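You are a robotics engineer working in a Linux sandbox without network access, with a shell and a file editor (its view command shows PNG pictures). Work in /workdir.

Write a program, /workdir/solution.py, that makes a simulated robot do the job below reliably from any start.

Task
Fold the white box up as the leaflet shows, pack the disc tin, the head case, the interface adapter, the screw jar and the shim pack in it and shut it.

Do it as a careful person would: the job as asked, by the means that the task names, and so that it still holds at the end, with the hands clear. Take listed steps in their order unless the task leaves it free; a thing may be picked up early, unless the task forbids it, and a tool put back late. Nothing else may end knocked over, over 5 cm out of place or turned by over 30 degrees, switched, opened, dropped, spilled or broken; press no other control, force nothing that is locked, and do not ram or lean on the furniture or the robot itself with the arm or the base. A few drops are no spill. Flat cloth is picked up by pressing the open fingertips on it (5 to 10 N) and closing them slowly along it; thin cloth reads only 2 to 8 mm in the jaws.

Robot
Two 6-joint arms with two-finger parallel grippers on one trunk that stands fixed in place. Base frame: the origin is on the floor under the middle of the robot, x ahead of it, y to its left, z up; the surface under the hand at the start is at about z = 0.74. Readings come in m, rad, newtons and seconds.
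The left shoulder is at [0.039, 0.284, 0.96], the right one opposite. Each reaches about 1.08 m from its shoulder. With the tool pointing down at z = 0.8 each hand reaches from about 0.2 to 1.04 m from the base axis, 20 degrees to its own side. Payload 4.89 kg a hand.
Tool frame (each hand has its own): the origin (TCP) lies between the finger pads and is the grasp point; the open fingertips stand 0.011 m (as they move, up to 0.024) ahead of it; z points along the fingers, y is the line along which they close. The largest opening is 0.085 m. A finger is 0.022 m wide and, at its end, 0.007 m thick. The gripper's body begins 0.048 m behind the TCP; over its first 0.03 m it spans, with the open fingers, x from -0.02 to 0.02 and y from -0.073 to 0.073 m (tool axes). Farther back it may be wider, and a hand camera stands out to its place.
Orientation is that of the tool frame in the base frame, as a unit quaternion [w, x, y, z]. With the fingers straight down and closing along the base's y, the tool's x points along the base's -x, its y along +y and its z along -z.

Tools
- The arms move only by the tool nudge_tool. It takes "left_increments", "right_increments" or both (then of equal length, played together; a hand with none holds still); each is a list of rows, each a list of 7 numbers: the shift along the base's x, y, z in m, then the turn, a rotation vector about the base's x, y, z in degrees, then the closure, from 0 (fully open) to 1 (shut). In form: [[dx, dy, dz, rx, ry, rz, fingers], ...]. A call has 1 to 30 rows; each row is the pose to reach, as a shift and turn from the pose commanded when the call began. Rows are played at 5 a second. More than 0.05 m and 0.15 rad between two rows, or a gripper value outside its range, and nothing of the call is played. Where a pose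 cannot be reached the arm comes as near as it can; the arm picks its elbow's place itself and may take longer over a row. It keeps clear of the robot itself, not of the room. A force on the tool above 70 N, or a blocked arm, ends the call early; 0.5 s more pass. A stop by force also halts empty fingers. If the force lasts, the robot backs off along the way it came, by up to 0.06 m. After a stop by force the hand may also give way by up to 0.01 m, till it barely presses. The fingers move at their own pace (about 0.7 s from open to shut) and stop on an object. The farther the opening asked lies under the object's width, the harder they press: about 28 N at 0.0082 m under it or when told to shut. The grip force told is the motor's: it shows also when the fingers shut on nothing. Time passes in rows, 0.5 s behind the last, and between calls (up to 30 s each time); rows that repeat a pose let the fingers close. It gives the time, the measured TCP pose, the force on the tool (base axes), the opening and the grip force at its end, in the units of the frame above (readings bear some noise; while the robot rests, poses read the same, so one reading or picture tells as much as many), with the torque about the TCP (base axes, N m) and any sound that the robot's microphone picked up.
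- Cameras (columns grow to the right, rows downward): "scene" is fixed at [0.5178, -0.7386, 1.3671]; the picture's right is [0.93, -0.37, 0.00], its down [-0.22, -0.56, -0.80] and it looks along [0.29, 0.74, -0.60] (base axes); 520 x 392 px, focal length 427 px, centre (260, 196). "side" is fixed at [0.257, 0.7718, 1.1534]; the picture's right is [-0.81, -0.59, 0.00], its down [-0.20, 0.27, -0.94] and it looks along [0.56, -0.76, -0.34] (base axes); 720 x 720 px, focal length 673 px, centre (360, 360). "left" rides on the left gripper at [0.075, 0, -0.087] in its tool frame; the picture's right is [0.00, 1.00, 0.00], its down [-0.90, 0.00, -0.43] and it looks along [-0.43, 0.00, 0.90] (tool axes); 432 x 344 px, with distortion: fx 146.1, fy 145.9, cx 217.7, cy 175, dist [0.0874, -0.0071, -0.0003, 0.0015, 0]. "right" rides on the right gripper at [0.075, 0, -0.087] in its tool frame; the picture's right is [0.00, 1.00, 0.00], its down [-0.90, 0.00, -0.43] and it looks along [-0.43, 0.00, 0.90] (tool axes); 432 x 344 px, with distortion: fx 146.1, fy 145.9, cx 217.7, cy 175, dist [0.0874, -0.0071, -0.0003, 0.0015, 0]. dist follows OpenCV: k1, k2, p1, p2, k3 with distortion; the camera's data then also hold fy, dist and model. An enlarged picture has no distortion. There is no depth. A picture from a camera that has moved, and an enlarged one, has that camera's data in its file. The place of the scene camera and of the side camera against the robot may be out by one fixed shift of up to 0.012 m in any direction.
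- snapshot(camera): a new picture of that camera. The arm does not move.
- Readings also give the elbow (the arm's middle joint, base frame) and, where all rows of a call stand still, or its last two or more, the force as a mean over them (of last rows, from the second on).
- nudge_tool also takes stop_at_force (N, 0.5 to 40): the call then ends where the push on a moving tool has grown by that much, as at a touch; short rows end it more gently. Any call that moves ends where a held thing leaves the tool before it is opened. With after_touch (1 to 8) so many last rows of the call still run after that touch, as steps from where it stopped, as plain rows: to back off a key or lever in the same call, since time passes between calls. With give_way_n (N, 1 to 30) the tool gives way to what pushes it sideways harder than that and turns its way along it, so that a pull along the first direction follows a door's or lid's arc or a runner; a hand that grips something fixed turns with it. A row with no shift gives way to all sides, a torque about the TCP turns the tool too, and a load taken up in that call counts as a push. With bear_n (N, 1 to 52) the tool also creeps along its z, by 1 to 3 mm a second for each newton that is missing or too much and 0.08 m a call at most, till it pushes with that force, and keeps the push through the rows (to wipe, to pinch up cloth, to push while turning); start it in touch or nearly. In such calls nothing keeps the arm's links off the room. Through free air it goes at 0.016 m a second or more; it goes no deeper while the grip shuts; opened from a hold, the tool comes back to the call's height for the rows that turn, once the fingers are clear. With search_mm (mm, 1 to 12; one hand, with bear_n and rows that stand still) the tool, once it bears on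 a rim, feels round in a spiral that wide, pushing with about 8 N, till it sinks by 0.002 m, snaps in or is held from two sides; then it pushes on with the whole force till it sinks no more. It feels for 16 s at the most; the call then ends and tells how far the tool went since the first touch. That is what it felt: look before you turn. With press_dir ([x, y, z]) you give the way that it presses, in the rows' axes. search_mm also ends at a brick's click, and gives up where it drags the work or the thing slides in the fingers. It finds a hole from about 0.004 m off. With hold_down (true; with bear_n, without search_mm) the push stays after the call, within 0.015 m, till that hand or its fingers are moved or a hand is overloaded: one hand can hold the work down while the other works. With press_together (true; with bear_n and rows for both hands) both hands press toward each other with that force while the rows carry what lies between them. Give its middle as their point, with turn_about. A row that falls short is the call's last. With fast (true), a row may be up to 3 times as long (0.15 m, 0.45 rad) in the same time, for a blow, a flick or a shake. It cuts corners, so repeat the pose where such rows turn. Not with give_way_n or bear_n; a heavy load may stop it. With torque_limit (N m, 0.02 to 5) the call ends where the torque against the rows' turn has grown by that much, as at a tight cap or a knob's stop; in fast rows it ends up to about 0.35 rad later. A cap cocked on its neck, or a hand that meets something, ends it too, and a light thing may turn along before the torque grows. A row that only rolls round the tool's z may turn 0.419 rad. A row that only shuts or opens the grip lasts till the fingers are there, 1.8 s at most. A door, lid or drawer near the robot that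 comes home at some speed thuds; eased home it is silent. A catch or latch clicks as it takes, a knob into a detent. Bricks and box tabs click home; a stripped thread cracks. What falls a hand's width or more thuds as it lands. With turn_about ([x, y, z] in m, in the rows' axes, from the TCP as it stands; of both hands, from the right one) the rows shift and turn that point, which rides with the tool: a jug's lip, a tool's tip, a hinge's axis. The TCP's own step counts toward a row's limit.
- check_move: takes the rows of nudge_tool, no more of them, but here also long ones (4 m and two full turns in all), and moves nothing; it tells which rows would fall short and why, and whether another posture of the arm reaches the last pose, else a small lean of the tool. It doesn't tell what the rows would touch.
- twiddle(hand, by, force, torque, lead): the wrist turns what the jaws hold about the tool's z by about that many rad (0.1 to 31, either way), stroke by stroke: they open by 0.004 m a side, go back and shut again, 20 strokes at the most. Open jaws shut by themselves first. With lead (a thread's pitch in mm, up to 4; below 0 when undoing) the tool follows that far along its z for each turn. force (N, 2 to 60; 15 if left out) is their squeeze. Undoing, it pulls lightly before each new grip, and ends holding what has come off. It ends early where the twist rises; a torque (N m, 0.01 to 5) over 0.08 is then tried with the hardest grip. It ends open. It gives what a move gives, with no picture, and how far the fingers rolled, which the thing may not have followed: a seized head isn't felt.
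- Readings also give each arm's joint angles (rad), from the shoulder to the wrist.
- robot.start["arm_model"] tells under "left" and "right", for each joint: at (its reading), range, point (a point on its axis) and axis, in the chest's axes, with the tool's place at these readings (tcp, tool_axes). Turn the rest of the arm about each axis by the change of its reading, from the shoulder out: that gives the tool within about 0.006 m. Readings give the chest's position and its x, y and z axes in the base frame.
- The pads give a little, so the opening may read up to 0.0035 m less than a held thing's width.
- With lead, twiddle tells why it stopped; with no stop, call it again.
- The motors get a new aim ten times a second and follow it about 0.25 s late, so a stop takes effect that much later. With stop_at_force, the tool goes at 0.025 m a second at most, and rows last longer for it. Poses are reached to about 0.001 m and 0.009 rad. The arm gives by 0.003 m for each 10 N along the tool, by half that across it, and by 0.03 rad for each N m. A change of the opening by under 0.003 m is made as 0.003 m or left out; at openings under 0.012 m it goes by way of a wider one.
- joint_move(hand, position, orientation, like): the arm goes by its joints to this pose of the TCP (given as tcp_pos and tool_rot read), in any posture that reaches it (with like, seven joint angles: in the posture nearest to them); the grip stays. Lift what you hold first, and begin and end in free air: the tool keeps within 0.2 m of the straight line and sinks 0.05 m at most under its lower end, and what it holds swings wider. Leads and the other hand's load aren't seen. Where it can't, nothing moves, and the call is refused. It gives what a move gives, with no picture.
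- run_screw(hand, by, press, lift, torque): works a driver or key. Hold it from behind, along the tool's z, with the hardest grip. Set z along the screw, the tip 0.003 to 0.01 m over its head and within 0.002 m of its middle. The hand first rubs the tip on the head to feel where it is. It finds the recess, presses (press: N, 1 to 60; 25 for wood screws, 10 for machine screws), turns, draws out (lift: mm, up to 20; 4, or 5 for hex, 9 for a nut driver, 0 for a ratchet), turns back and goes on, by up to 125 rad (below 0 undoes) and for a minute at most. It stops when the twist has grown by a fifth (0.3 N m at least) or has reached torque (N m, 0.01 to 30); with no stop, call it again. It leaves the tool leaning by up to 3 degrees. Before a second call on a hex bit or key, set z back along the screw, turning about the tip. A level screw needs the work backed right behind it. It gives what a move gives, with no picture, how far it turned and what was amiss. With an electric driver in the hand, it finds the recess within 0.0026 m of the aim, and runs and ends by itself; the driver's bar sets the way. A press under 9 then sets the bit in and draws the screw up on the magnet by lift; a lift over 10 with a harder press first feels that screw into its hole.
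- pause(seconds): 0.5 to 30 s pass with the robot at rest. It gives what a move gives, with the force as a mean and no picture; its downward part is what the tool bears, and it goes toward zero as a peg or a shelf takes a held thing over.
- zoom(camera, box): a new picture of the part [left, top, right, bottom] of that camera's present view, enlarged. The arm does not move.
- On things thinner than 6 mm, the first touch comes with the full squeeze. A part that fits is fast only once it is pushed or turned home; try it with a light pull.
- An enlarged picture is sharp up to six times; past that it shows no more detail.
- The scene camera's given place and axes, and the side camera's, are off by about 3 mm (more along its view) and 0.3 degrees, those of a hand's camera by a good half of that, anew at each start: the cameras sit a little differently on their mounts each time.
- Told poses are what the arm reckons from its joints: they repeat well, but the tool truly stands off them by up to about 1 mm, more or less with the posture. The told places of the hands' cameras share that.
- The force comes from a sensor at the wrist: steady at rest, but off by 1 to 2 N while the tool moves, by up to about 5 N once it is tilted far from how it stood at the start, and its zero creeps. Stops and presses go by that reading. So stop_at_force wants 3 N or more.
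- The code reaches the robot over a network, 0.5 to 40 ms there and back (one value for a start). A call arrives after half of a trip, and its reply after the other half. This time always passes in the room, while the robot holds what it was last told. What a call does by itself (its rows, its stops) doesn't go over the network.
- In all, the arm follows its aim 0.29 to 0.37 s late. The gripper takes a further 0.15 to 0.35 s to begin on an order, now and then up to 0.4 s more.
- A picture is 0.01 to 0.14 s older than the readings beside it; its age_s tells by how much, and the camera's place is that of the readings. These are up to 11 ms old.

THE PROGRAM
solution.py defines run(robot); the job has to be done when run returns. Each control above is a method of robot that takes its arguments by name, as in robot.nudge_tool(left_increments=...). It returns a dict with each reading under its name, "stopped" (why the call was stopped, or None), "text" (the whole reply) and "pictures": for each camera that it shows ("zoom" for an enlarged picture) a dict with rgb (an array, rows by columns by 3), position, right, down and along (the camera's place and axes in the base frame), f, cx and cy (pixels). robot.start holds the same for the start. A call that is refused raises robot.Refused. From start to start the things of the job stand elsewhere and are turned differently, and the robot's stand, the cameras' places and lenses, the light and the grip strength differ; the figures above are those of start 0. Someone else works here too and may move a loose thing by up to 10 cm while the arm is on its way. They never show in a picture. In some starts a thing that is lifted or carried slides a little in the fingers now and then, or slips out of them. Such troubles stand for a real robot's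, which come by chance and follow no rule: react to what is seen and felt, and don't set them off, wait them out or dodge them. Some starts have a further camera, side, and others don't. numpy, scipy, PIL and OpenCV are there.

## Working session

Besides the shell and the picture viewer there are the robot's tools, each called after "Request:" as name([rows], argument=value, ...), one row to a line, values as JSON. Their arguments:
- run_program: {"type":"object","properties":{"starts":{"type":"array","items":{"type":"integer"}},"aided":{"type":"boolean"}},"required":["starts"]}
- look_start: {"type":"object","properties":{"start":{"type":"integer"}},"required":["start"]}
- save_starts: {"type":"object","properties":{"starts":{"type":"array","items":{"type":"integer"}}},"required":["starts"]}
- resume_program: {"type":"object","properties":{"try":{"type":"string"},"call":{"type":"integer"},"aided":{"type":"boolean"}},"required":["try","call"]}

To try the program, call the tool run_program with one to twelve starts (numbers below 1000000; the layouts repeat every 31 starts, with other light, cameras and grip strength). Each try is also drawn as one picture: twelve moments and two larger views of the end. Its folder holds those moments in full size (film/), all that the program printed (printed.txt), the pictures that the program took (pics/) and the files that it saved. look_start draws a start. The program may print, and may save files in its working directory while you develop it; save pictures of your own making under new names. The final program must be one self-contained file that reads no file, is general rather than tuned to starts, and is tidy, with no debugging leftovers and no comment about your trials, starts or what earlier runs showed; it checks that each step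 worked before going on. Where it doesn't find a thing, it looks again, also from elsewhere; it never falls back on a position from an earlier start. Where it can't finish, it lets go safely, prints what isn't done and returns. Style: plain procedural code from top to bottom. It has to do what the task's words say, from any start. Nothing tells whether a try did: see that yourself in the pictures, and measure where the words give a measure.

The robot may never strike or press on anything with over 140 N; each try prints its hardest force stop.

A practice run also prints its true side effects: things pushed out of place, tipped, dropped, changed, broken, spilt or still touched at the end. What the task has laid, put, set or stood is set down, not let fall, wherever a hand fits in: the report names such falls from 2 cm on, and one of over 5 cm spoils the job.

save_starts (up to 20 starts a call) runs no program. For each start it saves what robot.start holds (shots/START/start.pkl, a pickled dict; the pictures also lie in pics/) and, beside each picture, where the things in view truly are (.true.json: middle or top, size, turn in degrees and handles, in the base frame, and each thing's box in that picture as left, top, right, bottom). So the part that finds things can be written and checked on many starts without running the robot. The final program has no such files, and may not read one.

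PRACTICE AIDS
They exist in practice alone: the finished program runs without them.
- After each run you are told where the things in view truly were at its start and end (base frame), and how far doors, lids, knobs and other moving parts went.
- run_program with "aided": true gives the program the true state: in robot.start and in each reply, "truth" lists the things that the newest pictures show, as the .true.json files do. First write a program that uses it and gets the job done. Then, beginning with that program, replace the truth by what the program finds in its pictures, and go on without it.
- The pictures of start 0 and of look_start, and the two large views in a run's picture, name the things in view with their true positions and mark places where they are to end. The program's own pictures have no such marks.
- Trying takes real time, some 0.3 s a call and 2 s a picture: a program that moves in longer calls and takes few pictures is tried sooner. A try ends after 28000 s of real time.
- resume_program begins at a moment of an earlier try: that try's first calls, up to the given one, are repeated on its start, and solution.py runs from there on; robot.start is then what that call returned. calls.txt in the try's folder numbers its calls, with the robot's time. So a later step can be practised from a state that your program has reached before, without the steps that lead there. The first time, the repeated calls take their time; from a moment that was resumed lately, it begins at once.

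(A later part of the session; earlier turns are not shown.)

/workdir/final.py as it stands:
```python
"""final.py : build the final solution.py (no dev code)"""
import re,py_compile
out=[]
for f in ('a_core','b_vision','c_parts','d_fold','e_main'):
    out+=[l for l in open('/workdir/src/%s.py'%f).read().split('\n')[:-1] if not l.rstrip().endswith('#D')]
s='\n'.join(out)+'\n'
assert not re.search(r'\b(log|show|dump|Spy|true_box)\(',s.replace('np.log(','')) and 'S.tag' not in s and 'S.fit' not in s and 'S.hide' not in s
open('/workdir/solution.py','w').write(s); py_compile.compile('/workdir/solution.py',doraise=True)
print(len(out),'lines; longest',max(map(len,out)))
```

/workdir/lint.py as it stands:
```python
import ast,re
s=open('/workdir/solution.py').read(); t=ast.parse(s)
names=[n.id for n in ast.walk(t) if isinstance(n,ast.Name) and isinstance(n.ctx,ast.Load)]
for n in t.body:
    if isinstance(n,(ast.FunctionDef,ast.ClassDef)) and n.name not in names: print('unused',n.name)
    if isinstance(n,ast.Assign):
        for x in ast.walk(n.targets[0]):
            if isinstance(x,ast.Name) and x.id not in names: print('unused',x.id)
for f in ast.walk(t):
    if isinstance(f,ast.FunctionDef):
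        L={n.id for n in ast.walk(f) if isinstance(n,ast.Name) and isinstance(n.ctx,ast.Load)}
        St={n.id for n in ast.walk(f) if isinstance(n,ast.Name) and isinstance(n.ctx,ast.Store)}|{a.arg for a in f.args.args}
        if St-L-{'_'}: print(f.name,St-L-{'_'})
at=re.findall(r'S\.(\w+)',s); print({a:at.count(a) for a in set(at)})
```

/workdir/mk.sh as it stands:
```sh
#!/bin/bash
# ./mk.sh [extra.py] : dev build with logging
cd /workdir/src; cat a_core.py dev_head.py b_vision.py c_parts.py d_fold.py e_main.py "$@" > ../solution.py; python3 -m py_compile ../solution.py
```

```bash
cd /workdir; ./mk.sh x_dry.py; (timeout 500 python3 dry.py 0 1 2 3 5 7 > /tmp/d1.txt 2>&1 &  EDGE=630 timeout 500 python3 dry.py 13 16 26 29 > /tmp/d2.txt 2>&1 & timeout 500 python3 dry.py 8 9 10 20 30 22 > /tmp/d3.txt 2>&1 & wait); cat /tmp/d1.txt /tmp/d2.txt /tmp/d3.txt | cut -c1-170 | sed -E 's/^ *[0-9]+ //' | sort | uniq -c | sort -k2 | head -90
```

```text
      1   aside disc tin [ 958.  242. -180.]
      1   aside disc tin [635. 149. -11.]
      1   aside disc tin [665. 295. -49.]
      1   aside disc tin [686. 206.  25.]
      1   aside disc tin [687. 351. 140.]
      1   aside disc tin [709. 296. -55.]
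      1   aside disc tin [711. 343.  29.]
      1   aside disc tin [738. 206. -88.]
      1   aside disc tin [856. 188.  14.]
      1   aside head case [ 676.  203. -146.]
      1   aside head case [ 734.  215. -101.]
      1   aside head case [1009.  105.  102.]
      1   aside head case [640. 286. 156.]
      1   aside head case [726. 353.  10.]
      1   aside head case [926. 204. 161.]
      1   aside head case [949. 269.  97.]
      1   aside interface adapter [ 694. -160.  -63.]
      1   aside interface adapter [ 727. -248. -129.]
      1   aside interface adapter [1087. -282.  140.]
      1   aside interface adapter [611.  33. -19.]
      1   aside screw jar [ 634. -255. -111.]
      1   aside screw jar [ 638. -214.  103.]
      1   aside screw jar [ 740. -213. -174.]
      1   aside screw jar [1004. -186. -167.]
      1   aside screw jar [1024. -166.  -92.]
      1   aside screw jar [638. 291. -75.]
      1   aside shim pack [ 614. -242.   46.]
      1   aside shim pack [ 664. -222. -147.]
      1   aside shim pack [ 698. -226.  -84.]
      1   aside shim pack [ 731. -227.  157.]
      1   aside shim pack [ 735. -331.  148.]
      1   aside shim pack [ 875.  229. -179.]
      1   aside shim pack [ 931.  -70. -177.]
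      2 call 100 fold_ear:1132<fold_ears rows 21 {'hands': 10}
      1 call 100 hold:1025<fold_far_side rows 4 {'l reach': 9}
      2 call 101 crease_front_wall:1191<fold_box rows 19 {'l joint4': 2}
      2 call 102 crease_front_wall:1193<fold_box rows 19 {'l joint4': 9}
      1 call 103 crease_side:1072<fold_far_side rows 9 {'l reach': 9}
      1 call 103 fold_far_side:1078<fold_sides rows 16 {'l reach': 9}
      2 call 104 crease_front_wall:1191<fold_box rows 19 {'r joint4': 2}
      1 call 104 view_from_above:978<relocate rows 12 {'l reach': 9}
      2 call 105 crease_front_wall:1193<fold_box rows 19 {'r joint4': 9}
      3 call 111 crease_front_wall:1191<fold_box rows 19 {'r joint4': 2}
      1 call 112 crease_front_wall:1191<fold_box rows 19 {'r joint4': 2}
      3 call 112 crease_front_wall:1193<fold_box rows 19 {'r joint4': 9}
      1 call 113 crease_front_wall:1193<fold_box rows 19 {'r joint4': 9}
      1 call 113 fold_ear:1132<fold_ears rows 21 {'hands': 10}
      2 call 117 fold_ear:1132<fold_ears rows 21 {'hands': 10}
      1 call 122 crease_front_wall:1191<fold_box rows 19 {'r joint4': 2}
      1 call 123 crease_front_wall:1193<fold_box rows 19 {'r joint4': 9}
      1 call 127 fold_ear:1132<fold_ears rows 21 {'hands': 10}
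      1 call 135 crease_front_wall:1191<fold_box rows 19 {'r joint4': 2}
      1 call 136 crease_front_wall:1193<fold_box rows 19 {'r joint4': 9}
      1 call 139 crease_front_wall:1191<fold_box rows 19 {'r joint4': 2}
      1 call 140 crease_front_wall:1193<fold_box rows 19 {'r joint4': 9}
      1 call 149 crease_front_wall:1191<fold_box rows 19 {'r joint4': 2}
      1 call 150 crease_front_wall:1193<fold_box rows 19 {'r joint4': 9}
      1 call 281 carry:836<put_in_box rows 30 {'l reach': 9}
      1 call 289 carry:836<put_in_box rows 30 {'l reach': 9}
      1 call 29 pick:820<set_aside rows 15 {'l reach': 9}
      1 call 297 carry:836<put_in_box rows 30 {'l reach': 9}
      1 call 298 carry:836<put_in_box rows 11 {'l reach': 9}
      1 call 305 carry:836<put_in_box rows 30 {'l reach': 9}
      1 call 308 carry:836<put_in_box rows 30 {'l reach': 9}
      1 call 315 carry:836<put_in_box rows 30 {'l reach': 9}
      1 call 315 park:243<lid_lag rows 14 {'l reach': 8}
      1 call 323 park:243<lid_lag rows 14 {'l reach': 8}
      1 call 324 carry:836<put_in_box rows 30 {'l reach': 9}
      1 call 331 carry:836<put_in_box rows 30 {'l reach': 9}
      1 call 342 park:243<lid_lag rows 14 {'l reach': 8}
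      1 call 344 withdraw:1611<run rows 5 {'l reach': 9}
      1 call 345 park:243<withdraw rows 14 {'l reach': 9}
      1 call 349 park:243<lid_lag rows 14 {'l reach': 8}
      1 call 352 withdraw:1611<run rows 5 {'l reach': 9}
      1 call 353 park:243<withdraw rows 14 {'l reach': 9}
      1 call 371 withdraw:1611<run rows 5 {'l reach': 9}
      1 call 372 park:243<withdraw rows 14 {'l reach': 9}
      1 call 378 withdraw:1611<run rows 5 {'l reach': 9}
      1 call 379 park:243<withdraw rows 14 {'l reach': 9}
      2 call 55 fold_far_side:1078<fold_sides rows 16 {'r reach': 9}
      1 call 56 survey_views:661<survey_bench rows 21 {'r reach': 9}
      3 call 58 fold_far_side:1078<fold_sides rows 16 {'l reach': 9}
      1 call 59 fold_far_side:1080<fold_sides rows 2 {'l reach': 9}
      1 call 60 fold_far_side:1081<fold_sides rows 5 {'l reach': 9}
      1 call 61 fold_far_side:1083<fold_sides rows 5 {'l reach': 9}
      1 call 62 fold_far_side:1084<fold_sides rows 5 {'l reach': 9}
      1 call 63 hold:1023<fold_far_side rows 5 {'l reach': 9}
      1 call 64 hold:1024<fold_far_side rows 4 {'l reach': 9}
      3 call 65 fold_far_side:1078<fold_sides rows 16 {'l reach': 9}
      1 call 65 hold:1025<fold_far_side rows 4 {'l reach': 9}
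```

```bash
cd /workdir; cat /tmp/d1.txt /tmp/d2.txt /tmp/d3.txt | grep -v aside | grep -E "': -|Trace|Stopped" | head; python3 final.py; python3 lint.py; rm -rf src_060; cp -r src src_060
```

```text
1538 lines; longest 120
unused run
{'origin': 8, 'mirror': 13, 'width': 5, 'axes': 14, 'edge': 8, 'clicks': 6, 'parts': 21, 'reply': 9, 'from_work': 3, 'mount': 7, 'robot': 6, 'folded': 5, 'bench_colour': 4, 'from_leaflet': 2, 'bench': 5, 'box': 17}
```

Request:
run_program(starts=[6207,6220,6230,6205,6201,6203,6209,6211,6213,6216,6223,6226], aided=false)

```text
start 6207: the program ran to its end; ended at 824 s after 515 calls; force stops 0; side effects: none; picture: runs/060_start6207/film.png
truly, at the start (base frame, m): white box middle [0.761, -0.034, 0.741], turned -18.0 degrees; disc tin middle [0.665, 0.295, 0.748], turned -49.0 degrees; white box inside top [0.761, -0.033, 0.743], turned -18.0 degrees; head case middle [0.779, 0.381, 0.749], turned -67.0 degrees; interface adapter middle [1.087, -0.282, 0.748], turned 140.0 degrees; screw jar middle [0.975, -0.293, 0.75], turned -61.0 degrees; shim pack middle [0.744, -0.317, 0.748], turned -111.0 degrees; white box inner wall middle [0.713, -0.182, 0.741], turned to 0.0 degrees (shut 90.0, open 0.0); white box wall top middle [0.722, -0.156, 0.741], turned to -0.0 degrees (shut 90.0, open 0.0); white box front wall middle [0.73, -0.13, 0.741], turned to -0.0 degrees (shut 90.0, open 0.0); white box right front ear middle [0.835, -0.165, 0.741], turned to -0.0 degrees (shut 90.0, open 0.0); white box left front ear middle [0.624, -0.098, 0.741], turned to -0.0 degrees (shut 90.0, open 0.0); white box left lid wing middle [0.726, 0.186, 0.741], turned to 0.0 degrees (shut 90.0, open 0.0); white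 box left back ear middle [0.686, 0.095, 0.741], turned to 0.0 degrees (shut 90.0, open 0.0); white box right side middle [0.866, -0.068, 0.741], turned to 0.0 degrees (shut 90.0, open 0.0); white box left side middle [0.655, 0.0, 0.741], turned to 0.0 degrees (shut 90.0, open 0.0)
truly, at the end (base frame, m): white box middle [0.704, -0.002, 0.741], turned 0.0 degrees; disc tin middle [0.671, -0.026, 0.751], turned 54.0 degrees; white box inside top [0.704, 0.0, 0.743], turned 0.0 degrees; head case middle [0.744, -0.036, 0.752], turned -2.0 degrees; interface adapter middle [0.753, 0.017, 0.751], turned -90.0 degrees; screw jar middle [0.659, 0.022, 0.753], turned 22.0 degrees; shim pack middle [0.706, 0.022, 0.751], turned -90.0 degrees; white box left front ear middle [0.646, -0.075, 0.766], turned to 89.6 degrees (shut 90.0, open 0.0); white box wall top middle [0.704, -0.075, 0.79], turned to 90.4 degrees (shut 90.0, open 0.0); white box left back ear middle [0.644, 0.069, 0.766], turned to 95.5 degrees (shut 90.0, open 0.0); white box front wall middle [0.704, -0.079, 0.766], turned to 89.4 degrees (shut 90.0, open 0.0); white box back wall middle [0.704, 0.075, 0.766], turned to 90.7 degrees (shut 90.0, open 0.0); white box inner wall middle [0.704, -0.071, 0.766], turned to 88.8 degrees (shut 90.0, open 0.0); white box lid flap middle [0.704, -0.065, 0.766], turned to 98.3 degrees (shut 90.0, open 0.0); white box right front ear middle [0.761, -0.075, 0.766], turned to 89.6 degrees (shut 90.0, open 0.0)
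truly, parts that move: white box inner wall turns from 90 (shut) to 0 (open) degrees: 0 at the start, 0 to 107.6 on the way, 88.8 at the end; white box wall top turns from 90 (shut) to 0 (open) degrees: -0 at the start, -0 to 126.3 on the way, 90.4 at the end; white box front wall turns from 90 (shut) to 0 (open) degrees: -0 at the start, -0 to 89.9 on the way, 89.4 at the end; white box right front ear turns from 90 (shut) to 0 (open) degrees: -0 at the start, -3.5 to 147.8 on the way, 89.6 at the end; white box left front ear turns from 90 (shut) to 0 (open) degrees: -0 at the start, -10.9 to 147.2 on the way, 89.6 at the end; white box left lid wing turns from 90 (shut) to 0 (open) degrees: 0 at the start, -1.3 to 94.7 on the way, 87.7 at the end; white box left back ear turns from 90 (shut) to 0 (open) degrees: 0 at the start, -10.9 to 163.5 on the way, 95.5 at the end; white box right side turns from 90 (shut) to 0 (open) degrees: 0 at the start, 0 to 136.2 on the way, 89.5 at the end

start 6220: the program ran to its end; ended at 733 s after 435 calls; force stops 0; side effects: none; picture: runs/060_start6220/film.png
truly, at the start (base frame, m): white box middle [0.759, 0.078, 0.741], turned 23.0 degrees; disc tin middle [0.89, 0.359, 0.748], turned 118.0 degrees; white box inside top [0.758, 0.079, 0.743], turned 23.0 degrees; head case middle [0.805, 0.461, 0.749], turned 161.0 degrees; interface adapter middle [0.694, -0.16, 0.748], turned -63.0 degrees; screw jar middle [0.914, -0.22, 0.75], turned 142.0 degrees; shim pack middle [0.931, -0.07, 0.748], turned -177.0 degrees; white box left front ear middle [0.698, -0.06, 0.741], turned to -0.0 degrees (shut 90.0, open 0.0); white box left side middle [0.657, 0.034, 0.741], turned to 0.0 degrees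 (shut 90.0, open 0.0); white box inner wall middle [0.82, -0.065, 0.741], turned to 0.0 degrees (shut 90.0, open 0.0); white box wall top middle [0.809, -0.04, 0.741], turned to -0.0 degrees (shut 90.0, open 0.0); white box front wall middle [0.799, -0.015, 0.741], turned to -0.0 degrees (shut 90.0, open 0.0); white box lid flap middle [0.646, 0.342, 0.741], turned to 0.0 degrees (shut 90.0, open 0.0); white box lid middle [0.682, 0.258, 0.741], turned to -0.0 degrees (shut 90.0, open 0.0); white box left lid wing middle [0.588, 0.221, 0.741], turned to 0.0 degrees (shut 90.0, open 0.0); white box right lid wing middle [0.773, 0.3, 0.741], turned to 0.0 degrees (shut 90.0, open 0.0)
truly, at the end (base frame, m): white box middle [0.697, -0.004, 0.741], turned 1.0 degrees; disc tin middle [0.663, -0.027, 0.751], turned -148.0 degrees; white box inside top [0.697, -0.003, 0.743], turned 1.0 degrees; head case middle [0.736, -0.037, 0.752], turned 180.0 degrees; interface adapter middle [0.745, 0.022, 0.751], turned 91.0 degrees; screw jar middle [0.651, 0.018, 0.753], turned -140.0 degrees; shim pack middle [0.697, 0.019, 0.751], turned -89.0 degrees; white box left front ear middle [0.64, -0.078, 0.766], turned to 89.6 degrees (shut 90.0, open 0.0); white box wall top middle [0.698, -0.078, 0.79], turned to 88.5 degrees (shut 90.0, open 0.0); white box left back ear middle [0.636, 0.065, 0.766], turned to 96.2 degrees (shut 90.0, open 0.0); white box front wall middle [0.698, -0.081, 0.766], turned to 89.4 degrees (shut 90.0, open 0.0); white box inner wall middle [0.698, -0.074, 0.766], turned to 90.7 degrees (shut 90.0, open 0.0); white box back wall middle [0.696, 0.072, 0.766], turned to 90.7 degrees (shut 90.0, open 0.0); white box lid flap middle [0.698, -0.068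, 0.765], turned to 96.7 degrees (shut 90.0, open 0.0); white box right front ear middle [0.755, -0.077, 0.766], turned to 89.6 degrees (shut 90.0, open 0.0)
truly, parts that move: white box left front ear turns from 90 (shut) to 0 (open) degrees: -0 at the start, -4.7 to 147 on the way, 89.6 at the end; white box left side turns from 90 (shut) to 0 (open) degrees: 0 at the start, 0 to 136.8 on the way, 89.8 at the end; white box inner wall turns from 90 (shut) to 0 (open) degrees: 0 at the start, 0 to 108.4 on the way, 90.7 at the end; white box wall top turns from 90 (shut) to 0 (open) degrees: -0 at the start, -0 to 115.6 on the way, 88.5 at the end; white box front wall turns from 90 (shut) to 0 (open) degrees: -0 at the start, -0 to 89.9 on the way, 89.4 at the end; white box lid flap turns from 90 (shut) to 0 (open) degrees: 0 at the start, 0 to 163.6 on the way, 96.7 at the end; white box lid turns from 90 (shut) to 0 (open) degrees: -0 at the start, -1.4 to 91.4 on the way, 91.4 at the end; white box left lid wing turns from 90 (shut) to 0 (open) degrees: 0 at the start, -7.4 to 94.1 on the way, 87.8 at the end

start 6230: the program ran to its end; ended at 749 s after 448 calls; force stops 0; side effects: none; picture: runs/060_start6230/film.png
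truly, at the start (base frame, m): white box middle [0.764, -0.063, 0.741], turned 151.0 degrees; disc tin middle [0.806, 0.284, 0.748], turned -18.0 degrees; white box inside top [0.763, -0.064, 0.743], turned 151.0 degrees; head case middle [0.945, 0.385, 0.749], turned 106.0 degrees; interface adapter middle [0.692, -0.41, 0.748], turned 177.0 degrees; screw jar middle [0.764, -0.405, 0.75], turned 140.0 degrees; shim pack middle [0.875, -0.229, 0.748], turned -1.0 degrees; white box lid flap middle [0.624, -0.314, 0.741], turned to 0.0 degrees (shut 90.0, open 0.0); white box lid middle [0.668, -0.234, 0.741], turned to 0.0 degrees (shut 90.0, open 0.0); white box left lid wing middle [0.754, -0.286, 0.741], turned to 0.0 degrees (shut 90.0, open 0.0); white box right front ear middle [0.717, 0.081, 0.741], turned to -0.0 degrees (shut 90.0, open 0.0); white box right lid wing middle [0.579, -0.188, 0.741], turned to 0.0 degrees (shut 90.0, open 0.0); white box back wall middle [0.715, -0.151, 0.741], turned to -0.0 degrees (shut 90.0, open 0.0); white box left back ear middle [0.811, -0.204, 0.741], turned to 0.0 degrees (shut 90.0, open 0.0); white box right side middle [0.667, -0.009, 0.741], turned to 0.0 degrees (shut 90.0, open 0.0); white box right back ear middle [0.618, -0.097, 0.741], turned to 0.0 degrees (shut 90.0, open 0.0)
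truly, at the end (base frame, m): white box middle [0.701, 0.01, 0.741], turned -179.0 degrees; disc tin middle [0.666, 0.033, 0.751], turned -96.0 degrees; white box inside top [0.701, 0.008, 0.743], turned -179.0 degrees; head case middle [0.738, 0.043, 0.752], turned 2.0 degrees; interface adapter middle [0.748, -0.01, 0.751], turned 90.0 degrees; screw jar middle [0.656, -0.016, 0.753], turned 49.0 degrees; shim pack middle [0.703, -0.014, 0.751], turned -89.0 degrees; white box right front ear middle [0.642, 0.082, 0.766], turned to 89.6 degrees (shut 90.0, open 0.0); white box wall top middle [0.7, 0.083, 0.79], turned to 88.4 degrees (shut 90.0, open 0.0); white box front wall middle [0.7, 0.086, 0.766], turned to 89.4 degrees (shut 90.0, open 0.0); white box right back ear middle [0.642, -0.061, 0.766], turned to 96.8 degrees (shut 90.0, open 0.0); white box inner wall middle [0.7, 0.079, 0.766], turned to 90.7 degrees (shut 90.0, open 0.0); white box lid flap middle [0.7, 0.073, 0.766], turned to 98.2 degrees (shut 90.0, open 0.0); white box back wall middle [0.702, -0.067, 0.766], turned to 90.7 degrees (shut 90.0, open 0.0); white box left front ear middle [0.757, 0.084, 0.766], turned to 89.6 degrees (shut 90.0, open 0.0)
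truly, parts that move: white box lid flap turns from 90 (shut) to 0 (open) degrees: 0 at the start, -0.1 to 165.8 on the way, 98.2 at the end; white box lid turns from 90 (shut) to 0 (open) degrees: 0 at the start, -1.7 to 91 on the way, 91 at the end; white box left lid wing turns from 90 (shut) to 0 (open) degrees: 0 at the start, -1.3 to 92.3 on the way, 87.7 at the end; white box right front ear turns from 90 (shut) to 0 (open) degrees: -0 at the start, -5.2 to 148.2 on the way, 89.6 at the end; white box right lid wing turns from 90 (shut) to 0 (open) degrees: 0 at the start, -7.4 to 93.7 on the way, 87.8 at the end; white box back wall turns from 90 (shut) to 0 (open) degrees: -0 at the start, -0.9 to 90.7 on the way, 90.7 at the end; white box left back ear turns from 90 (shut) to 0 (open) degrees: 0 at the start, -5.1 to 165.2 on the way, 96.3 at the end; white box right side turns from 90 (shut) to 0 (open) degrees: 0 at the start, 0 to 137 on the way, 89.8 at the end

start 6205: the program ran to its end; ended at 737 s after 440 calls; force stops 0; side effects: none; picture: runs/060_start6205/film.png
truly, at the start (base frame, m): white box middle [0.806, -0.135, 0.741], turned 19.0 degrees; disc tin middle [0.856, 0.188, 0.748], turned 14.0 degrees; white box inside top [0.805, -0.133, 0.743], turned 19.0 degrees; head case middle [0.861, 0.297, 0.749], turned 61.0 degrees; interface adapter middle [0.643, -0.375, 0.748], turned 125.0 degrees; screw jar middle [0.64, -0.307, 0.75], turned -81.0 degrees; shim pack middle [0.865, -0.379, 0.748], turned 164.0 degrees; white box left front ear middle [0.735, -0.268, 0.741], turned to -0.0 degrees (shut 90.0, open 0.0); white box left side middle [0.701, -0.171, 0.741], turned to 0.0 degrees (shut 90.0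, open 0.0); white box wall top middle [0.848, -0.256, 0.741], turned to -0.0 degrees (shut 90.0, open 0.0); white box inner wall middle [0.857, -0.282, 0.741], turned to 0.0 degrees (shut 90.0, open 0.0); white box front wall middle [0.839, -0.23, 0.741], turned to -0.0 degrees (shut 90.0, open 0.0); white box left back ear middle [0.669, -0.077, 0.741], turned to 0.0 degrees (shut 90.0, open 0.0); white box lid flap middle [0.712, 0.136, 0.741], turned to 0.0 degrees (shut 90.0, open 0.0); white box left lid wing middle [0.646, 0.02, 0.741], turned to 0.0 degrees (shut 90.0, open 0.0); white box lid middle [0.741, 0.05, 0.741], turned to 0.0 degrees (shut 90.0, open 0.0)
truly, at the end (base frame, m): white box middle [0.699, -0.011, 0.741], turned -1.0 degrees; disc tin middle [0.666, -0.034, 0.751], turned 125.0 degrees; white box inside top [0.699, -0.009, 0.743], turned -1.0 degrees; head case middle [0.739, -0.046, 0.752], turned 177.0 degrees; interface adapter middle [0.748, 0.006, 0.751], turned -91.0 degrees; screw jar middle [0.654, 0.012, 0.753], turned 39.0 degrees; shim pack middle [0.702, 0.012, 0.751], turned -91.0 degrees; white box left front ear middle [0.641, -0.084, 0.766], turned to 89.6 degrees (shut 90.0, open 0.0); white box wall top middle [0.698, -0.084, 0.79], turned to 89.4 degrees (shut 90.0, open 0.0); white box front wall middle [0.698, -0.088, 0.766], turned to 89.4 degrees (shut 90.0, open 0.0); white box inner wall middle [0.698, -0.081, 0.766], turned to 89.8 degrees (shut 90.0, open 0.0); white box left back ear middle [0.64, 0.06, 0.766], turned to 95.4 degrees (shut 90.0, open 0.0); white box lid flap middle [0.698, -0.075, 0.765], turned to 96.0 degrees (shut 90.0, open 0.0); white box back wall middle [0.7, 0.065, 0.766], turned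 to 90.7 degrees (shut 90.0, open 0.0); white box right front ear middle [0.756, -0.085, 0.766], turned to 89.6 degrees (shut 90.0, open 0.0)
truly, parts that move: white box left front ear turns from 90 (shut) to 0 (open) degrees: -0 at the start, -4.4 to 146.5 on the way, 89.6 at the end; white box left side turns from 90 (shut) to 0 (open) degrees: 0 at the start, 0 to 136.6 on the way, 89.9 at the end; white box wall top turns from 90 (shut) to 0 (open) degrees: -0 at the start, -0 to 120.4 on the way, 89.4 at the end; white box inner wall turns from 90 (shut) to 0 (open) degrees: 0 at the start, 0 to 109 on the way, 89.8 at the end; white box front wall turns from 90 (shut) to 0 (open) degrees: -0 at the start, -0 to 89.9 on the way, 89.4 at the end; white box left back ear turns from 90 (shut) to 0 (open) degrees: 0 at the start, -4.3 to 163.3 on the way, 95.4 at the end; white box lid flap turns from 90 (shut) to 0 (open) degrees: 0 at the start, -0.5 to 162.4 on the way, 96 at the end; white box left lid wing turns from 90 (shut) to 0 (open) degrees: 0 at the start, -7.2 to 93.1 on the way, 87.8 at the end

start 6201: the program ran to its end; ended at 757 s after 454 calls; force stops 0; side effects: none; picture: runs/060_start6201/film.png
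truly, at the start (base frame, m): white box middle [0.762, -0.059, 0.741], turned -4.0 degrees; disc tin middle [0.851, 0.344, 0.748], turned -104.0 degrees; white box inside top [0.762, -0.057, 0.743], turned -4.0 degrees; head case middle [0.949, 0.269, 0.749], turned 97.0 degrees; interface adapter middle [0.648, -0.348, 0.748], turned -95.0 degrees; screw jar middle [0.916, -0.324, 0.75], turned 75.0 degrees; shim pack middle [0.614, -0.242, 0.748], turned 46.0 degrees; white box left lid wing middle [0.676, 0.146, 0.741], turned to 0.0 degrees (shut 90.0, open 0.0); white box inner wall middle [0.752, -0.214, 0.741], turned to 0.0 degrees (shut 90.0, open 0.0); white box wall top middle [0.754, -0.187, 0.741], turned to -0.0 degrees (shut 90.0, open 0.0); white box left back ear middle [0.659, 0.048, 0.741], turned to 0.0 degrees (shut 90.0, open 0.0); white box lid middle [0.775, 0.137, 0.741], turned to 0.0 degrees (shut 90.0, open 0.0); white box lid flap middle [0.782, 0.227, 0.741], turned to 0.0 degrees (shut 90.0, open 0.0); white box front wall middle [0.755, -0.16, 0.741], turned to -0.0 degrees (shut 90.0, open 0.0); white box left front ear middle [0.645, -0.154, 0.741], turned to -0.0 degrees (shut 90.0, open 0.0); white box back wall middle [0.769, 0.041, 0.741], turned to -0.0 degrees (shut 90.0, open 0.0)
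truly, at the end (base frame, m): white box middle [0.698, -0.007, 0.741], turned 0.0 degrees; disc tin middle [0.665, -0.032, 0.751], turned -9.0 degrees; white box inside top [0.698, -0.005, 0.743], turned 0.0 degrees; head case middle [0.739, -0.039, 0.752], turned 179.0 degrees; interface adapter middle [0.747, 0.014, 0.751], turned -89.0 degrees; screw jar middle [0.653, 0.016, 0.753], turned 160.0 degrees; shim pack middle [0.7, 0.015, 0.751], turned 91.0 degrees; white box left front ear middle [0.641, -0.08, 0.766], turned to 89.6 degrees (shut 90.0, open 0.0); white box wall top middle [0.698, -0.08, 0.79], turned to 88.9 degrees (shut 90.0, open 0.0); white box front wall middle [0.698, -0.084, 0.766], turned to 89.4 degrees (shut 90.0, open 0.0); white box left back ear middle [0.638, 0.063, 0.766], turned to 96.6 degrees (shut 90.0, open 0.0); white box inner wall middle [0.698, -0.077, 0.766], turned to 90.2 degrees (shut 90.0, open 0.0); white box lid flap middle [0.698, -0.071, 0.764], turned to 96.7 degrees (shut 90.0, open 0.0); white box back wall middle [0.698, 0.069, 0.766], turned to 90.7 degrees (shut 90.0, open 0.0); white box right front ear middle [0.755, -0.08, 0.766], turned to 89.6 degrees (shut 90.0, open 0.0)
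truly, parts that move: white box left lid wing turns from 90 (shut) to 0 (open) degrees: 0 at the start, -7.2 to 94.8 on the way, 87.8 at the end; white box inner wall turns from 90 (shut) to 0 (open) degrees: 0 at the start, 0 to 109.3 on the way, 90.2 at the end; white box wall top turns from 90 (shut) to 0 (open) degrees: -0 at the start, -0 to 114.6 on the way, 88.9 at the end; white box left back ear turns from 90 (shut) to 0 (open) degrees: 0 at the start, -2.5 to 165.7 on the way, 96.6 at the end; white box lid turns from 90 (shut) to 0 (open) degrees: 0 at the start, -1.4 to 91.8 on the way, 91.8 at the end; white box lid flap turns from 90 (shut) to 0 (open) degrees: 0 at the start, -0.3 to 163.4 on the way, 96.7 at the end; white box front wall turns from 90 (shut) to 0 (open) degrees: -0 at the start, -0 to 90.5 on the way, 89.4 at the end; white box left front ear turns from 90 (shut) to 0 (open) degrees: -0 at the start, -2.5 to 145.3 on the way, 89.6 at the end

start 6203: the program ran to its end; ended at 760 s after 457 calls; force stops 0; side effects: none; picture: runs/060_start6203/film.png
truly, at the start (base frame, m): white box middle [0.789, -0.121, 0.741], turned -6.0 degrees; disc tin middle [0.686, 0.206, 0.748], turned 25.0 degrees; white box inside top [0.789, -0.119, 0.743], turned -6.0 degrees; head case middle [0.726, 0.353, 0.749], turned 10.0 degrees; interface adapter middle [0.993, -0.347, 0.748], turned 63.0 degrees; screw jar middle [0.792, -0.378, 0.75], turned -8.0 degrees; shim pack middle [0.735, -0.331, 0.748], turned 148.0 degrees; white box left front ear middle [0.668, -0.21, 0.741], turned to -0.0 degrees (shut 90.0, open 0.0); white box inner wall middle [0.772, -0.275, 0.741], turned to 0.0 degrees (shut 90.0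, open 0.0); white box wall top middle [0.775, -0.248, 0.741], turned to -0.0 degrees (shut 90.0, open 0.0); white box front wall middle [0.778, -0.221, 0.741], turned to -0.0 degrees (shut 90.0, open 0.0); white box left side middle [0.679, -0.108, 0.741], turned to 0.0 degrees (shut 90.0, open 0.0); white box left lid wing middle [0.711, 0.088, 0.741], turned to 0.0 degrees (shut 90.0, open 0.0); white box right front ear middle [0.887, -0.235, 0.741], turned to -0.0 degrees (shut 90.0, open 0.0); white box left back ear middle [0.69, -0.009, 0.741], turned to 0.0 degrees (shut 90.0, open 0.0); white box right side middle [0.899, -0.133, 0.741], turned to 0.0 degrees (shut 90.0, open 0.0)
truly, at the end (base frame, m): white box middle [0.701, -0.003, 0.741], turned 0.0 degrees; disc tin middle [0.669, -0.026, 0.751], turned 135.0 degrees; white box inside top [0.701, -0.001, 0.743], turned 0.0 degrees; head case middle [0.742, -0.037, 0.752], turned 178.0 degrees; interface adapter middle [0.75, 0.024, 0.751], turned 90.0 degrees; screw jar middle [0.657, 0.023, 0.753], turned 79.0 degrees; shim pack middle [0.704, 0.022, 0.751], turned -89.0 degrees; white box left front ear middle [0.644, -0.076, 0.766], turned to 89.6 degrees (shut 90.0, open 0.0); white box wall top middle [0.701, -0.077, 0.789], turned to 90.7 degrees (shut 90.0, open 0.0); white box left back ear middle [0.642, 0.068, 0.766], turned to 95.7 degrees (shut 90.0, open 0.0); white box front wall middle [0.701, -0.08, 0.766], turned to 89.4 degrees (shut 90.0, open 0.0); white box back wall middle [0.702, 0.073, 0.766], turned to 90.7 degrees (shut 90.0, open 0.0); white box inner wall middle [0.701, -0.073, 0.766], turned to 88.5 degrees (shut 90.0, open 0.0); white box lid flap middle [0.701, -0.067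, 0.764], turned to 96.3 degrees (shut 90.0, open 0.0); white box right front ear middle [0.759, -0.077, 0.766], turned to 89.6 degrees (shut 90.0, open 0.0)
truly, parts that move: white box left front ear turns from 90 (shut) to 0 (open) degrees: -0 at the start, -4.1 to 146.5 on the way, 89.6 at the end; white box inner wall turns from 90 (shut) to 0 (open) degrees: 0 at the start, -0.1 to 109.4 on the way, 88.5 at the end; white box wall top turns from 90 (shut) to 0 (open) degrees: -0 at the start, -0 to 126.7 on the way, 90.7 at the end; white box front wall turns from 90 (shut) to 0 (open) degrees: -0 at the start, -0 to 90.5 on the way, 89.4 at the end; white box left side turns from 90 (shut) to 0 (open) degrees: 0 at the start, 0 to 136.5 on the way, 89.8 at the end; white box left lid wing turns from 90 (shut) to 0 (open) degrees: 0 at the start, -7.3 to 92.6 on the way, 87.8 at the end; white box right front ear turns from 90 (shut) to 0 (open) degrees: -0 at the start, -2.3 to 147.7 on the way, 89.6 at the end; white box left back ear turns from 90 (shut) to 0 (open) degrees: 0 at the start, -4.1 to 164.1 on the way, 95.7 at the end

start 6209: the program ran to its end; ended at 751 s after 458 calls; force stops 0; side effects: none; picture: runs/060_start6209/film.png
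truly, at the start (base frame, m): white box middle [0.828, -0.143, 0.741], turned 21.0 degrees; disc tin middle [0.738, 0.206, 0.748], turned -88.0 degrees; white box inside top [0.828, -0.141, 0.743], turned 21.0 degrees; head case middle [1.009, 0.105, 0.749], turned 102.0 degrees; interface adapter middle [0.754, -0.36, 0.748], turned 81.0 degrees; screw jar middle [0.748, -0.448, 0.75], turned -124.0 degrees; shim pack middle [0.647, -0.387, 0.748], turned -179.0 degrees; white box left lid wing middle [0.662, 0.006, 0.741], turned to 0.0 degrees (shut 90.0, open 0.0); white box lid flap middle [0.724, 0.125, 0.741], turned to 0.0 degrees (shut 90.0, open 0.0); white box lid middle [0.757, 0.04, 0.741], turned to 0.0 degrees (shut 90.0, open 0.0); white box left back ear middle [0.689, -0.09, 0.741], turned to 0.0 degrees (shut 90.0, open 0.0); white box left front ear middle [0.763, -0.278, 0.741], turned to -0.0 degrees (shut 90.0, open 0.0); white box left side middle [0.725, -0.183, 0.741], turned to 0.0 degrees (shut 90.0, open 0.0); white box back wall middle [0.792, -0.049, 0.741], turned to -0.0 degrees (shut 90.0, open 0.0); white box right lid wing middle [0.849, 0.079, 0.741], turned to 0.0 degrees (shut 90.0, open 0.0)
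truly, at the end (base frame, m): white box middle [0.703, -0.003, 0.741], turned -1.0 degrees; disc tin middle [0.67, -0.025, 0.751], turned 22.0 degrees; white box inside top [0.703, -0.001, 0.743], turned -1.0 degrees; head case middle [0.743, -0.035, 0.752], turned 178.0 degrees; interface adapter middle [0.753, 0.021, 0.751], turned 89.0 degrees; screw jar middle [0.658, 0.021, 0.753], turned -32.0 degrees; shim pack middle [0.706, 0.02, 0.751], turned -91.0 degrees; white box left front ear middle [0.644, -0.075, 0.766], turned to 89.6 degrees (shut 90.0, open 0.0); white box wall top middle [0.701, -0.077, 0.79], turned to 89.8 degrees (shut 90.0, open 0.0); white box left back ear middle [0.645, 0.068, 0.765], turned to 96.4 degrees (shut 90.0, open 0.0); white box front wall middle [0.701, -0.08, 0.766], turned to 89.4 degrees (shut 90.0, open 0.0); white box inner wall middle [0.701, -0.073, 0.766], turned to 89.3 degrees (shut 90.0, open 0.0); white box back wall middle [0.704, 0.073, 0.766], turned to 90.7 degrees (shut 90.0, open 0.0); white box lid flap middle [0.701, -0.066, 0.763], turned to 97.3 degrees (shut 90.0, open 0.0); white box right front ear middle [0.758, -0.078, 0.766], turned to 89.6 degrees (shut 90.0, open 0.0)
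truly, parts that move: white box left lid wing turns from 90 (shut) to 0 (open) degrees: 0 at the start, -7 to 93.9 on the way, 87.8 at the end; white box lid flap turns from 90 (shut) to 0 (open) degrees: 0 at the start, -0.3 to 164.5 on the way, 97.3 at the end; white box lid turns from 90 (shut) to 0 (open) degrees: 0 at the start, -1.6 to 92.1 on the way, 92.1 at the end; white box left back ear turns from 90 (shut) to 0 (open) degrees: 0 at the start, -5 to 165 on the way, 96.4 at the end; white box left front ear turns from 90 (shut) to 0 (open) degrees: -0 at the start, -5 to 146.7 on the way, 89.6 at the end; white box left side turns from 90 (shut) to 0 (open) degrees: 0 at the start, 0 to 136.9 on the way, 89.9 at the end; white box back wall turns from 90 (shut) to 0 (open) degrees: -0 at the start, -1 to 90.7 on the way, 90.7 at the end; white box right lid wing turns from 90 (shut) to 0 (open) degrees: 0 at the start, -1.6 to 91.3 on the way, 87.8 at the end

start 6211: the program ran to its end; ended at 770 s after 452 calls; force stops 0; side effects: none; picture: runs/060_start6211/film.png
truly, at the start (base frame, m): white box middle [0.815, -0.089, 0.741], turned 33.0 degrees; disc tin middle [0.828, 0.233, 0.748], turned -26.0 degrees; white box inside top [0.815, -0.088, 0.743], turned 33.0 degrees; head case middle [0.946, 0.068, 0.749], turned -62.0 degrees; interface adapter middle [0.715, -0.453, 0.748], turned 18.0 degrees; screw jar middle [0.659, -0.293, 0.75], turned 123.0 degrees; shim pack middle [0.87, -0.423, 0.748], turned -16.0 degrees; white box left front ear middle [0.778, -0.235, 0.741], turned to -0.0 degrees (shut 90.0, open 0.0); white box left side middle [0.722, -0.149, 0.741], turned to 0.0 degrees (shut 90.0,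 open 0.0)
truly, at the end (base frame, m): white box middle [0.699, -0.007, 0.741], turned 0.0 degrees; disc tin middle [0.665, -0.032, 0.751], turned 79.0 degrees; white box inside top [0.699, -0.005, 0.743], turned 0.0 degrees; head case middle [0.739, -0.04, 0.752], turned -1.0 degrees; interface adapter middle [0.748, 0.017, 0.751], turned 89.0 degrees; screw jar middle [0.655, 0.015, 0.753], turned -159.0 degrees; shim pack middle [0.701, 0.016, 0.751], turned 90.0 degrees; white box left front ear middle [0.642, -0.08, 0.765], turned to 89.6 degrees (shut 90.0, open 0.0); white box wall top middle [0.699, -0.08, 0.789], turned to 90.8 degrees (shut 90.0, open 0.0); white box front wall middle [0.699, -0.084, 0.766], turned to 89.4 degrees (shut 90.0, open 0.0); white box left back ear middle [0.64, 0.063, 0.765], turned to 97.3 degrees (shut 90.0, open 0.0); white box inner wall middle [0.699, -0.077, 0.766], turned to 88.4 degrees (shut 90.0, open 0.0); white box back wall middle [0.7, 0.069, 0.766], turned to 90.7 degrees (shut 90.0, open 0.0); white box lid flap middle [0.699, -0.07, 0.763], turned to 96.9 degrees (shut 90.0, open 0.0); white box right front ear middle [0.756, -0.081, 0.766], turned to 89.6 degrees (shut 90.0, open 0.0)
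truly, parts that move: white box left front ear turns from 90 (shut) to 0 (open) degrees: -0 at the start, -4.4 to 146.7 on the way, 89.6 at the end; white box left side turns from 90 (shut) to 0 (open) degrees: 0 at the start, 0 to 136.6 on the way, 90.1 at the end; white box right lid wing turns from 90 (shut) to 0 (open) degrees: 0 at the start, -1.3 to 91.3 on the way, 87.8 at the end; white box lid flap turns from 90 (shut) to 0 (open) degrees: 0 at the start, -0.2 to 163.9 on the way, 96.9 at the end; white box front wall turns from 90 (shut) to 0 (open) degrees: -0 at the start, -0 to 90 on the way, 89.4 at the end; white box wall top turns from 90 (shut) to 0 (open) degrees: -0 at the start, -0 to 120.9 on the way, 90.8 at the end; white box lid turns from 90 (shut) to 0 (open) degrees: 0 at the start, -1.5 to 92.1 on the way, 92.1 at the end; white box inner wall turns from 90 (shut) to 0 (open) degrees: 0 at the start, -0.2 to 107.8 on the way, 88.4 at the end

start 6213: the program ran to its end; ended at 747 s after 445 calls; force stops 0; side effects: none; picture: runs/060_start6213/film.png
truly, at the start (base frame, m): white box middle [0.798, 0.004, 0.741], turned -13.0 degrees; disc tin middle [0.863, 0.392, 0.748], turned -70.0 degrees; white box inside top [0.799, 0.006, 0.743], turned -13.0 degrees; head case middle [0.676, 0.203, 0.749], turned -146.0 degrees; interface adapter middle [0.808, -0.273, 0.748], turned 32.0 degrees; screw jar middle [0.74, -0.213, 0.75], turned -174.0 degrees; shim pack middle [0.86, -0.347, 0.748], turned -61.0 degrees; white box left lid wing middle [0.744, 0.22, 0.741], turned to 0.0 degrees (shut 90.0, open 0.0); white box lid flap middle [0.861, 0.284, 0.741], turned to 0.0 degrees (shut 90.0, open 0.0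); white box lid middle [0.841, 0.196, 0.741], turned to 0.0 degrees (shut 90.0, open 0.0); white box left back ear middle [0.712, 0.126, 0.741], turned to 0.0 degrees (shut 90.0, open 0.0); white box back wall middle [0.82, 0.102, 0.741], turned to -0.0 degrees (shut 90.0, open 0.0); white box left front ear middle [0.668, -0.072, 0.741], turned to -0.0 degrees (shut 90.0, open 0.0); white box inner wall middle [0.765, -0.147, 0.741], turned to 0.0 degrees (shut 90.0, open 0.0); white box right lid wing middle [0.939, 0.177, 0.741], turned to 0.0 degrees (shut 90.0, open 0.0); white box wall top middle [0.771, -0.121, 0.741], turned to -0.0 degrees (shut 90.0, open 0.0)
truly, at the end (base frame, m): white box middle [0.751, -0.004, 0.741], turned -2.0 degrees; disc tin middle [0.718, -0.025, 0.751], turned 20.0 degrees; white box inside top [0.752, -0.002, 0.743], turned -2.0 degrees; head case middle [0.789, -0.038, 0.752], turned -4.0 degrees; interface adapter middle [0.802, 0.02, 0.751], turned 87.0 degrees; screw jar middle [0.709, 0.022, 0.753], turned -108.0 degrees; shim pack middle [0.754, 0.021, 0.751], turned 88.0 degrees; white box left front ear middle [0.691, -0.075, 0.766], turned to 89.6 degrees (shut 90.0, open 0.0); white box left back ear middle [0.695, 0.068, 0.765], turned to 96.3 degrees (shut 90.0, open 0.0); white box wall top middle [0.749, -0.078, 0.789], turned to 90.9 degrees (shut 90.0, open 0.0); white box front wall middle [0.748, -0.081, 0.766], turned to 89.4 degrees (shut 90.0, open 0.0); white box inner wall middle [0.749, -0.074, 0.766], turned to 88.3 degrees (shut 90.0, open 0.0); white box back wall middle [0.754, 0.072, 0.766], turned to 90.7 degrees (shut 90.0, open 0.0); white box lid flap middle [0.749, -0.067, 0.763], turned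 to 97.3 degrees (shut 90.0, open 0.0)
truly, parts that move: white box left lid wing turns from 90 (shut) to 0 (open) degrees: 0 at the start, -7.6 to 93.9 on the way, 87.8 at the end; white box lid flap turns from 90 (shut) to 0 (open) degrees: 0 at the start, 0 to 164.5 on the way, 97.3 at the end; white box lid turns from 90 (shut) to 0 (open) degrees: 0 at the start, -1.3 to 92.1 on the way, 92.1 at the end; white box left back ear turns from 90 (shut) to 0 (open) degrees: 0 at the start, -4.3 to 164.7 on the way, 96.3 at the end; white box back wall turns from 90 (shut) to 0 (open) degrees: -0 at the start, -0.8 to 90.7 on the way, 90.7 at the end; white box left front ear turns from 90 (shut) to 0 (open) degrees: -0 at the start, -4.3 to 146.8 on the way, 89.6 at the end; white box inner wall turns from 90 (shut) to 0 (open) degrees: 0 at the start, 0 to 108.6 on the way, 88.3 at the end; white box right lid wing turns from 90 (shut) to 0 (open) degrees: 0 at the start, -1.3 to 92 on the way, 87.8 at the end

start 6216: the program ran to its end; ended at 752 s after 440 calls; force stops 0; side effects: none; picture: runs/060_start6216/film.png
truly, at the start (base frame, m): white box middle [0.82, 0.006, 0.741], turned 10.0 degrees; disc tin middle [0.719, 0.375, 0.748], turned 39.0 degrees; white box inside top [0.82, 0.008, 0.743], turned 10.0 degrees; head case middle [0.834, 0.415, 0.749], turned -157.0 degrees; interface adapter middle [0.982, -0.255, 0.748], turned -51.0 degrees; screw jar middle [0.878, -0.317, 0.75], turned -51.0 degrees; shim pack middle [0.731, -0.227, 0.748], turned 157.0 degrees; white box left lid wing middle [0.687, 0.186, 0.741], turned to 0.0 degrees (shut 90.0, open 0.0); white box left back ear middle [0.694, 0.086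, 0.741], turned to 0.0 degrees (shut 90.0, open 0.0); white box lid middle [0.787, 0.2, 0.741], turned to 0.0 degrees (shut 90.0, open 0.0); white box left side middle [0.711, -0.013, 0.741], turned to 0.0 degrees (shut 90.0, open 0.0); white box lid flap middle [0.771, 0.289, 0.741], turned to 0.0 degrees (shut 90.0, open 0.0); white box back wall middle [0.803, 0.106, 0.741], turned to -0.0 degrees (shut 90.0, open 0.0); white box left front ear middle [0.729, -0.113, 0.741], turned to -0.0 degrees (shut 90.0, open 0.0); white box inner wall middle [0.847, -0.147, 0.741], turned to 0.0 degrees (shut 90.0, open 0.0); white box right lid wing middle [0.885, 0.22, 0.741], turned to 0.0 degrees (shut 90.0, open 0.0)
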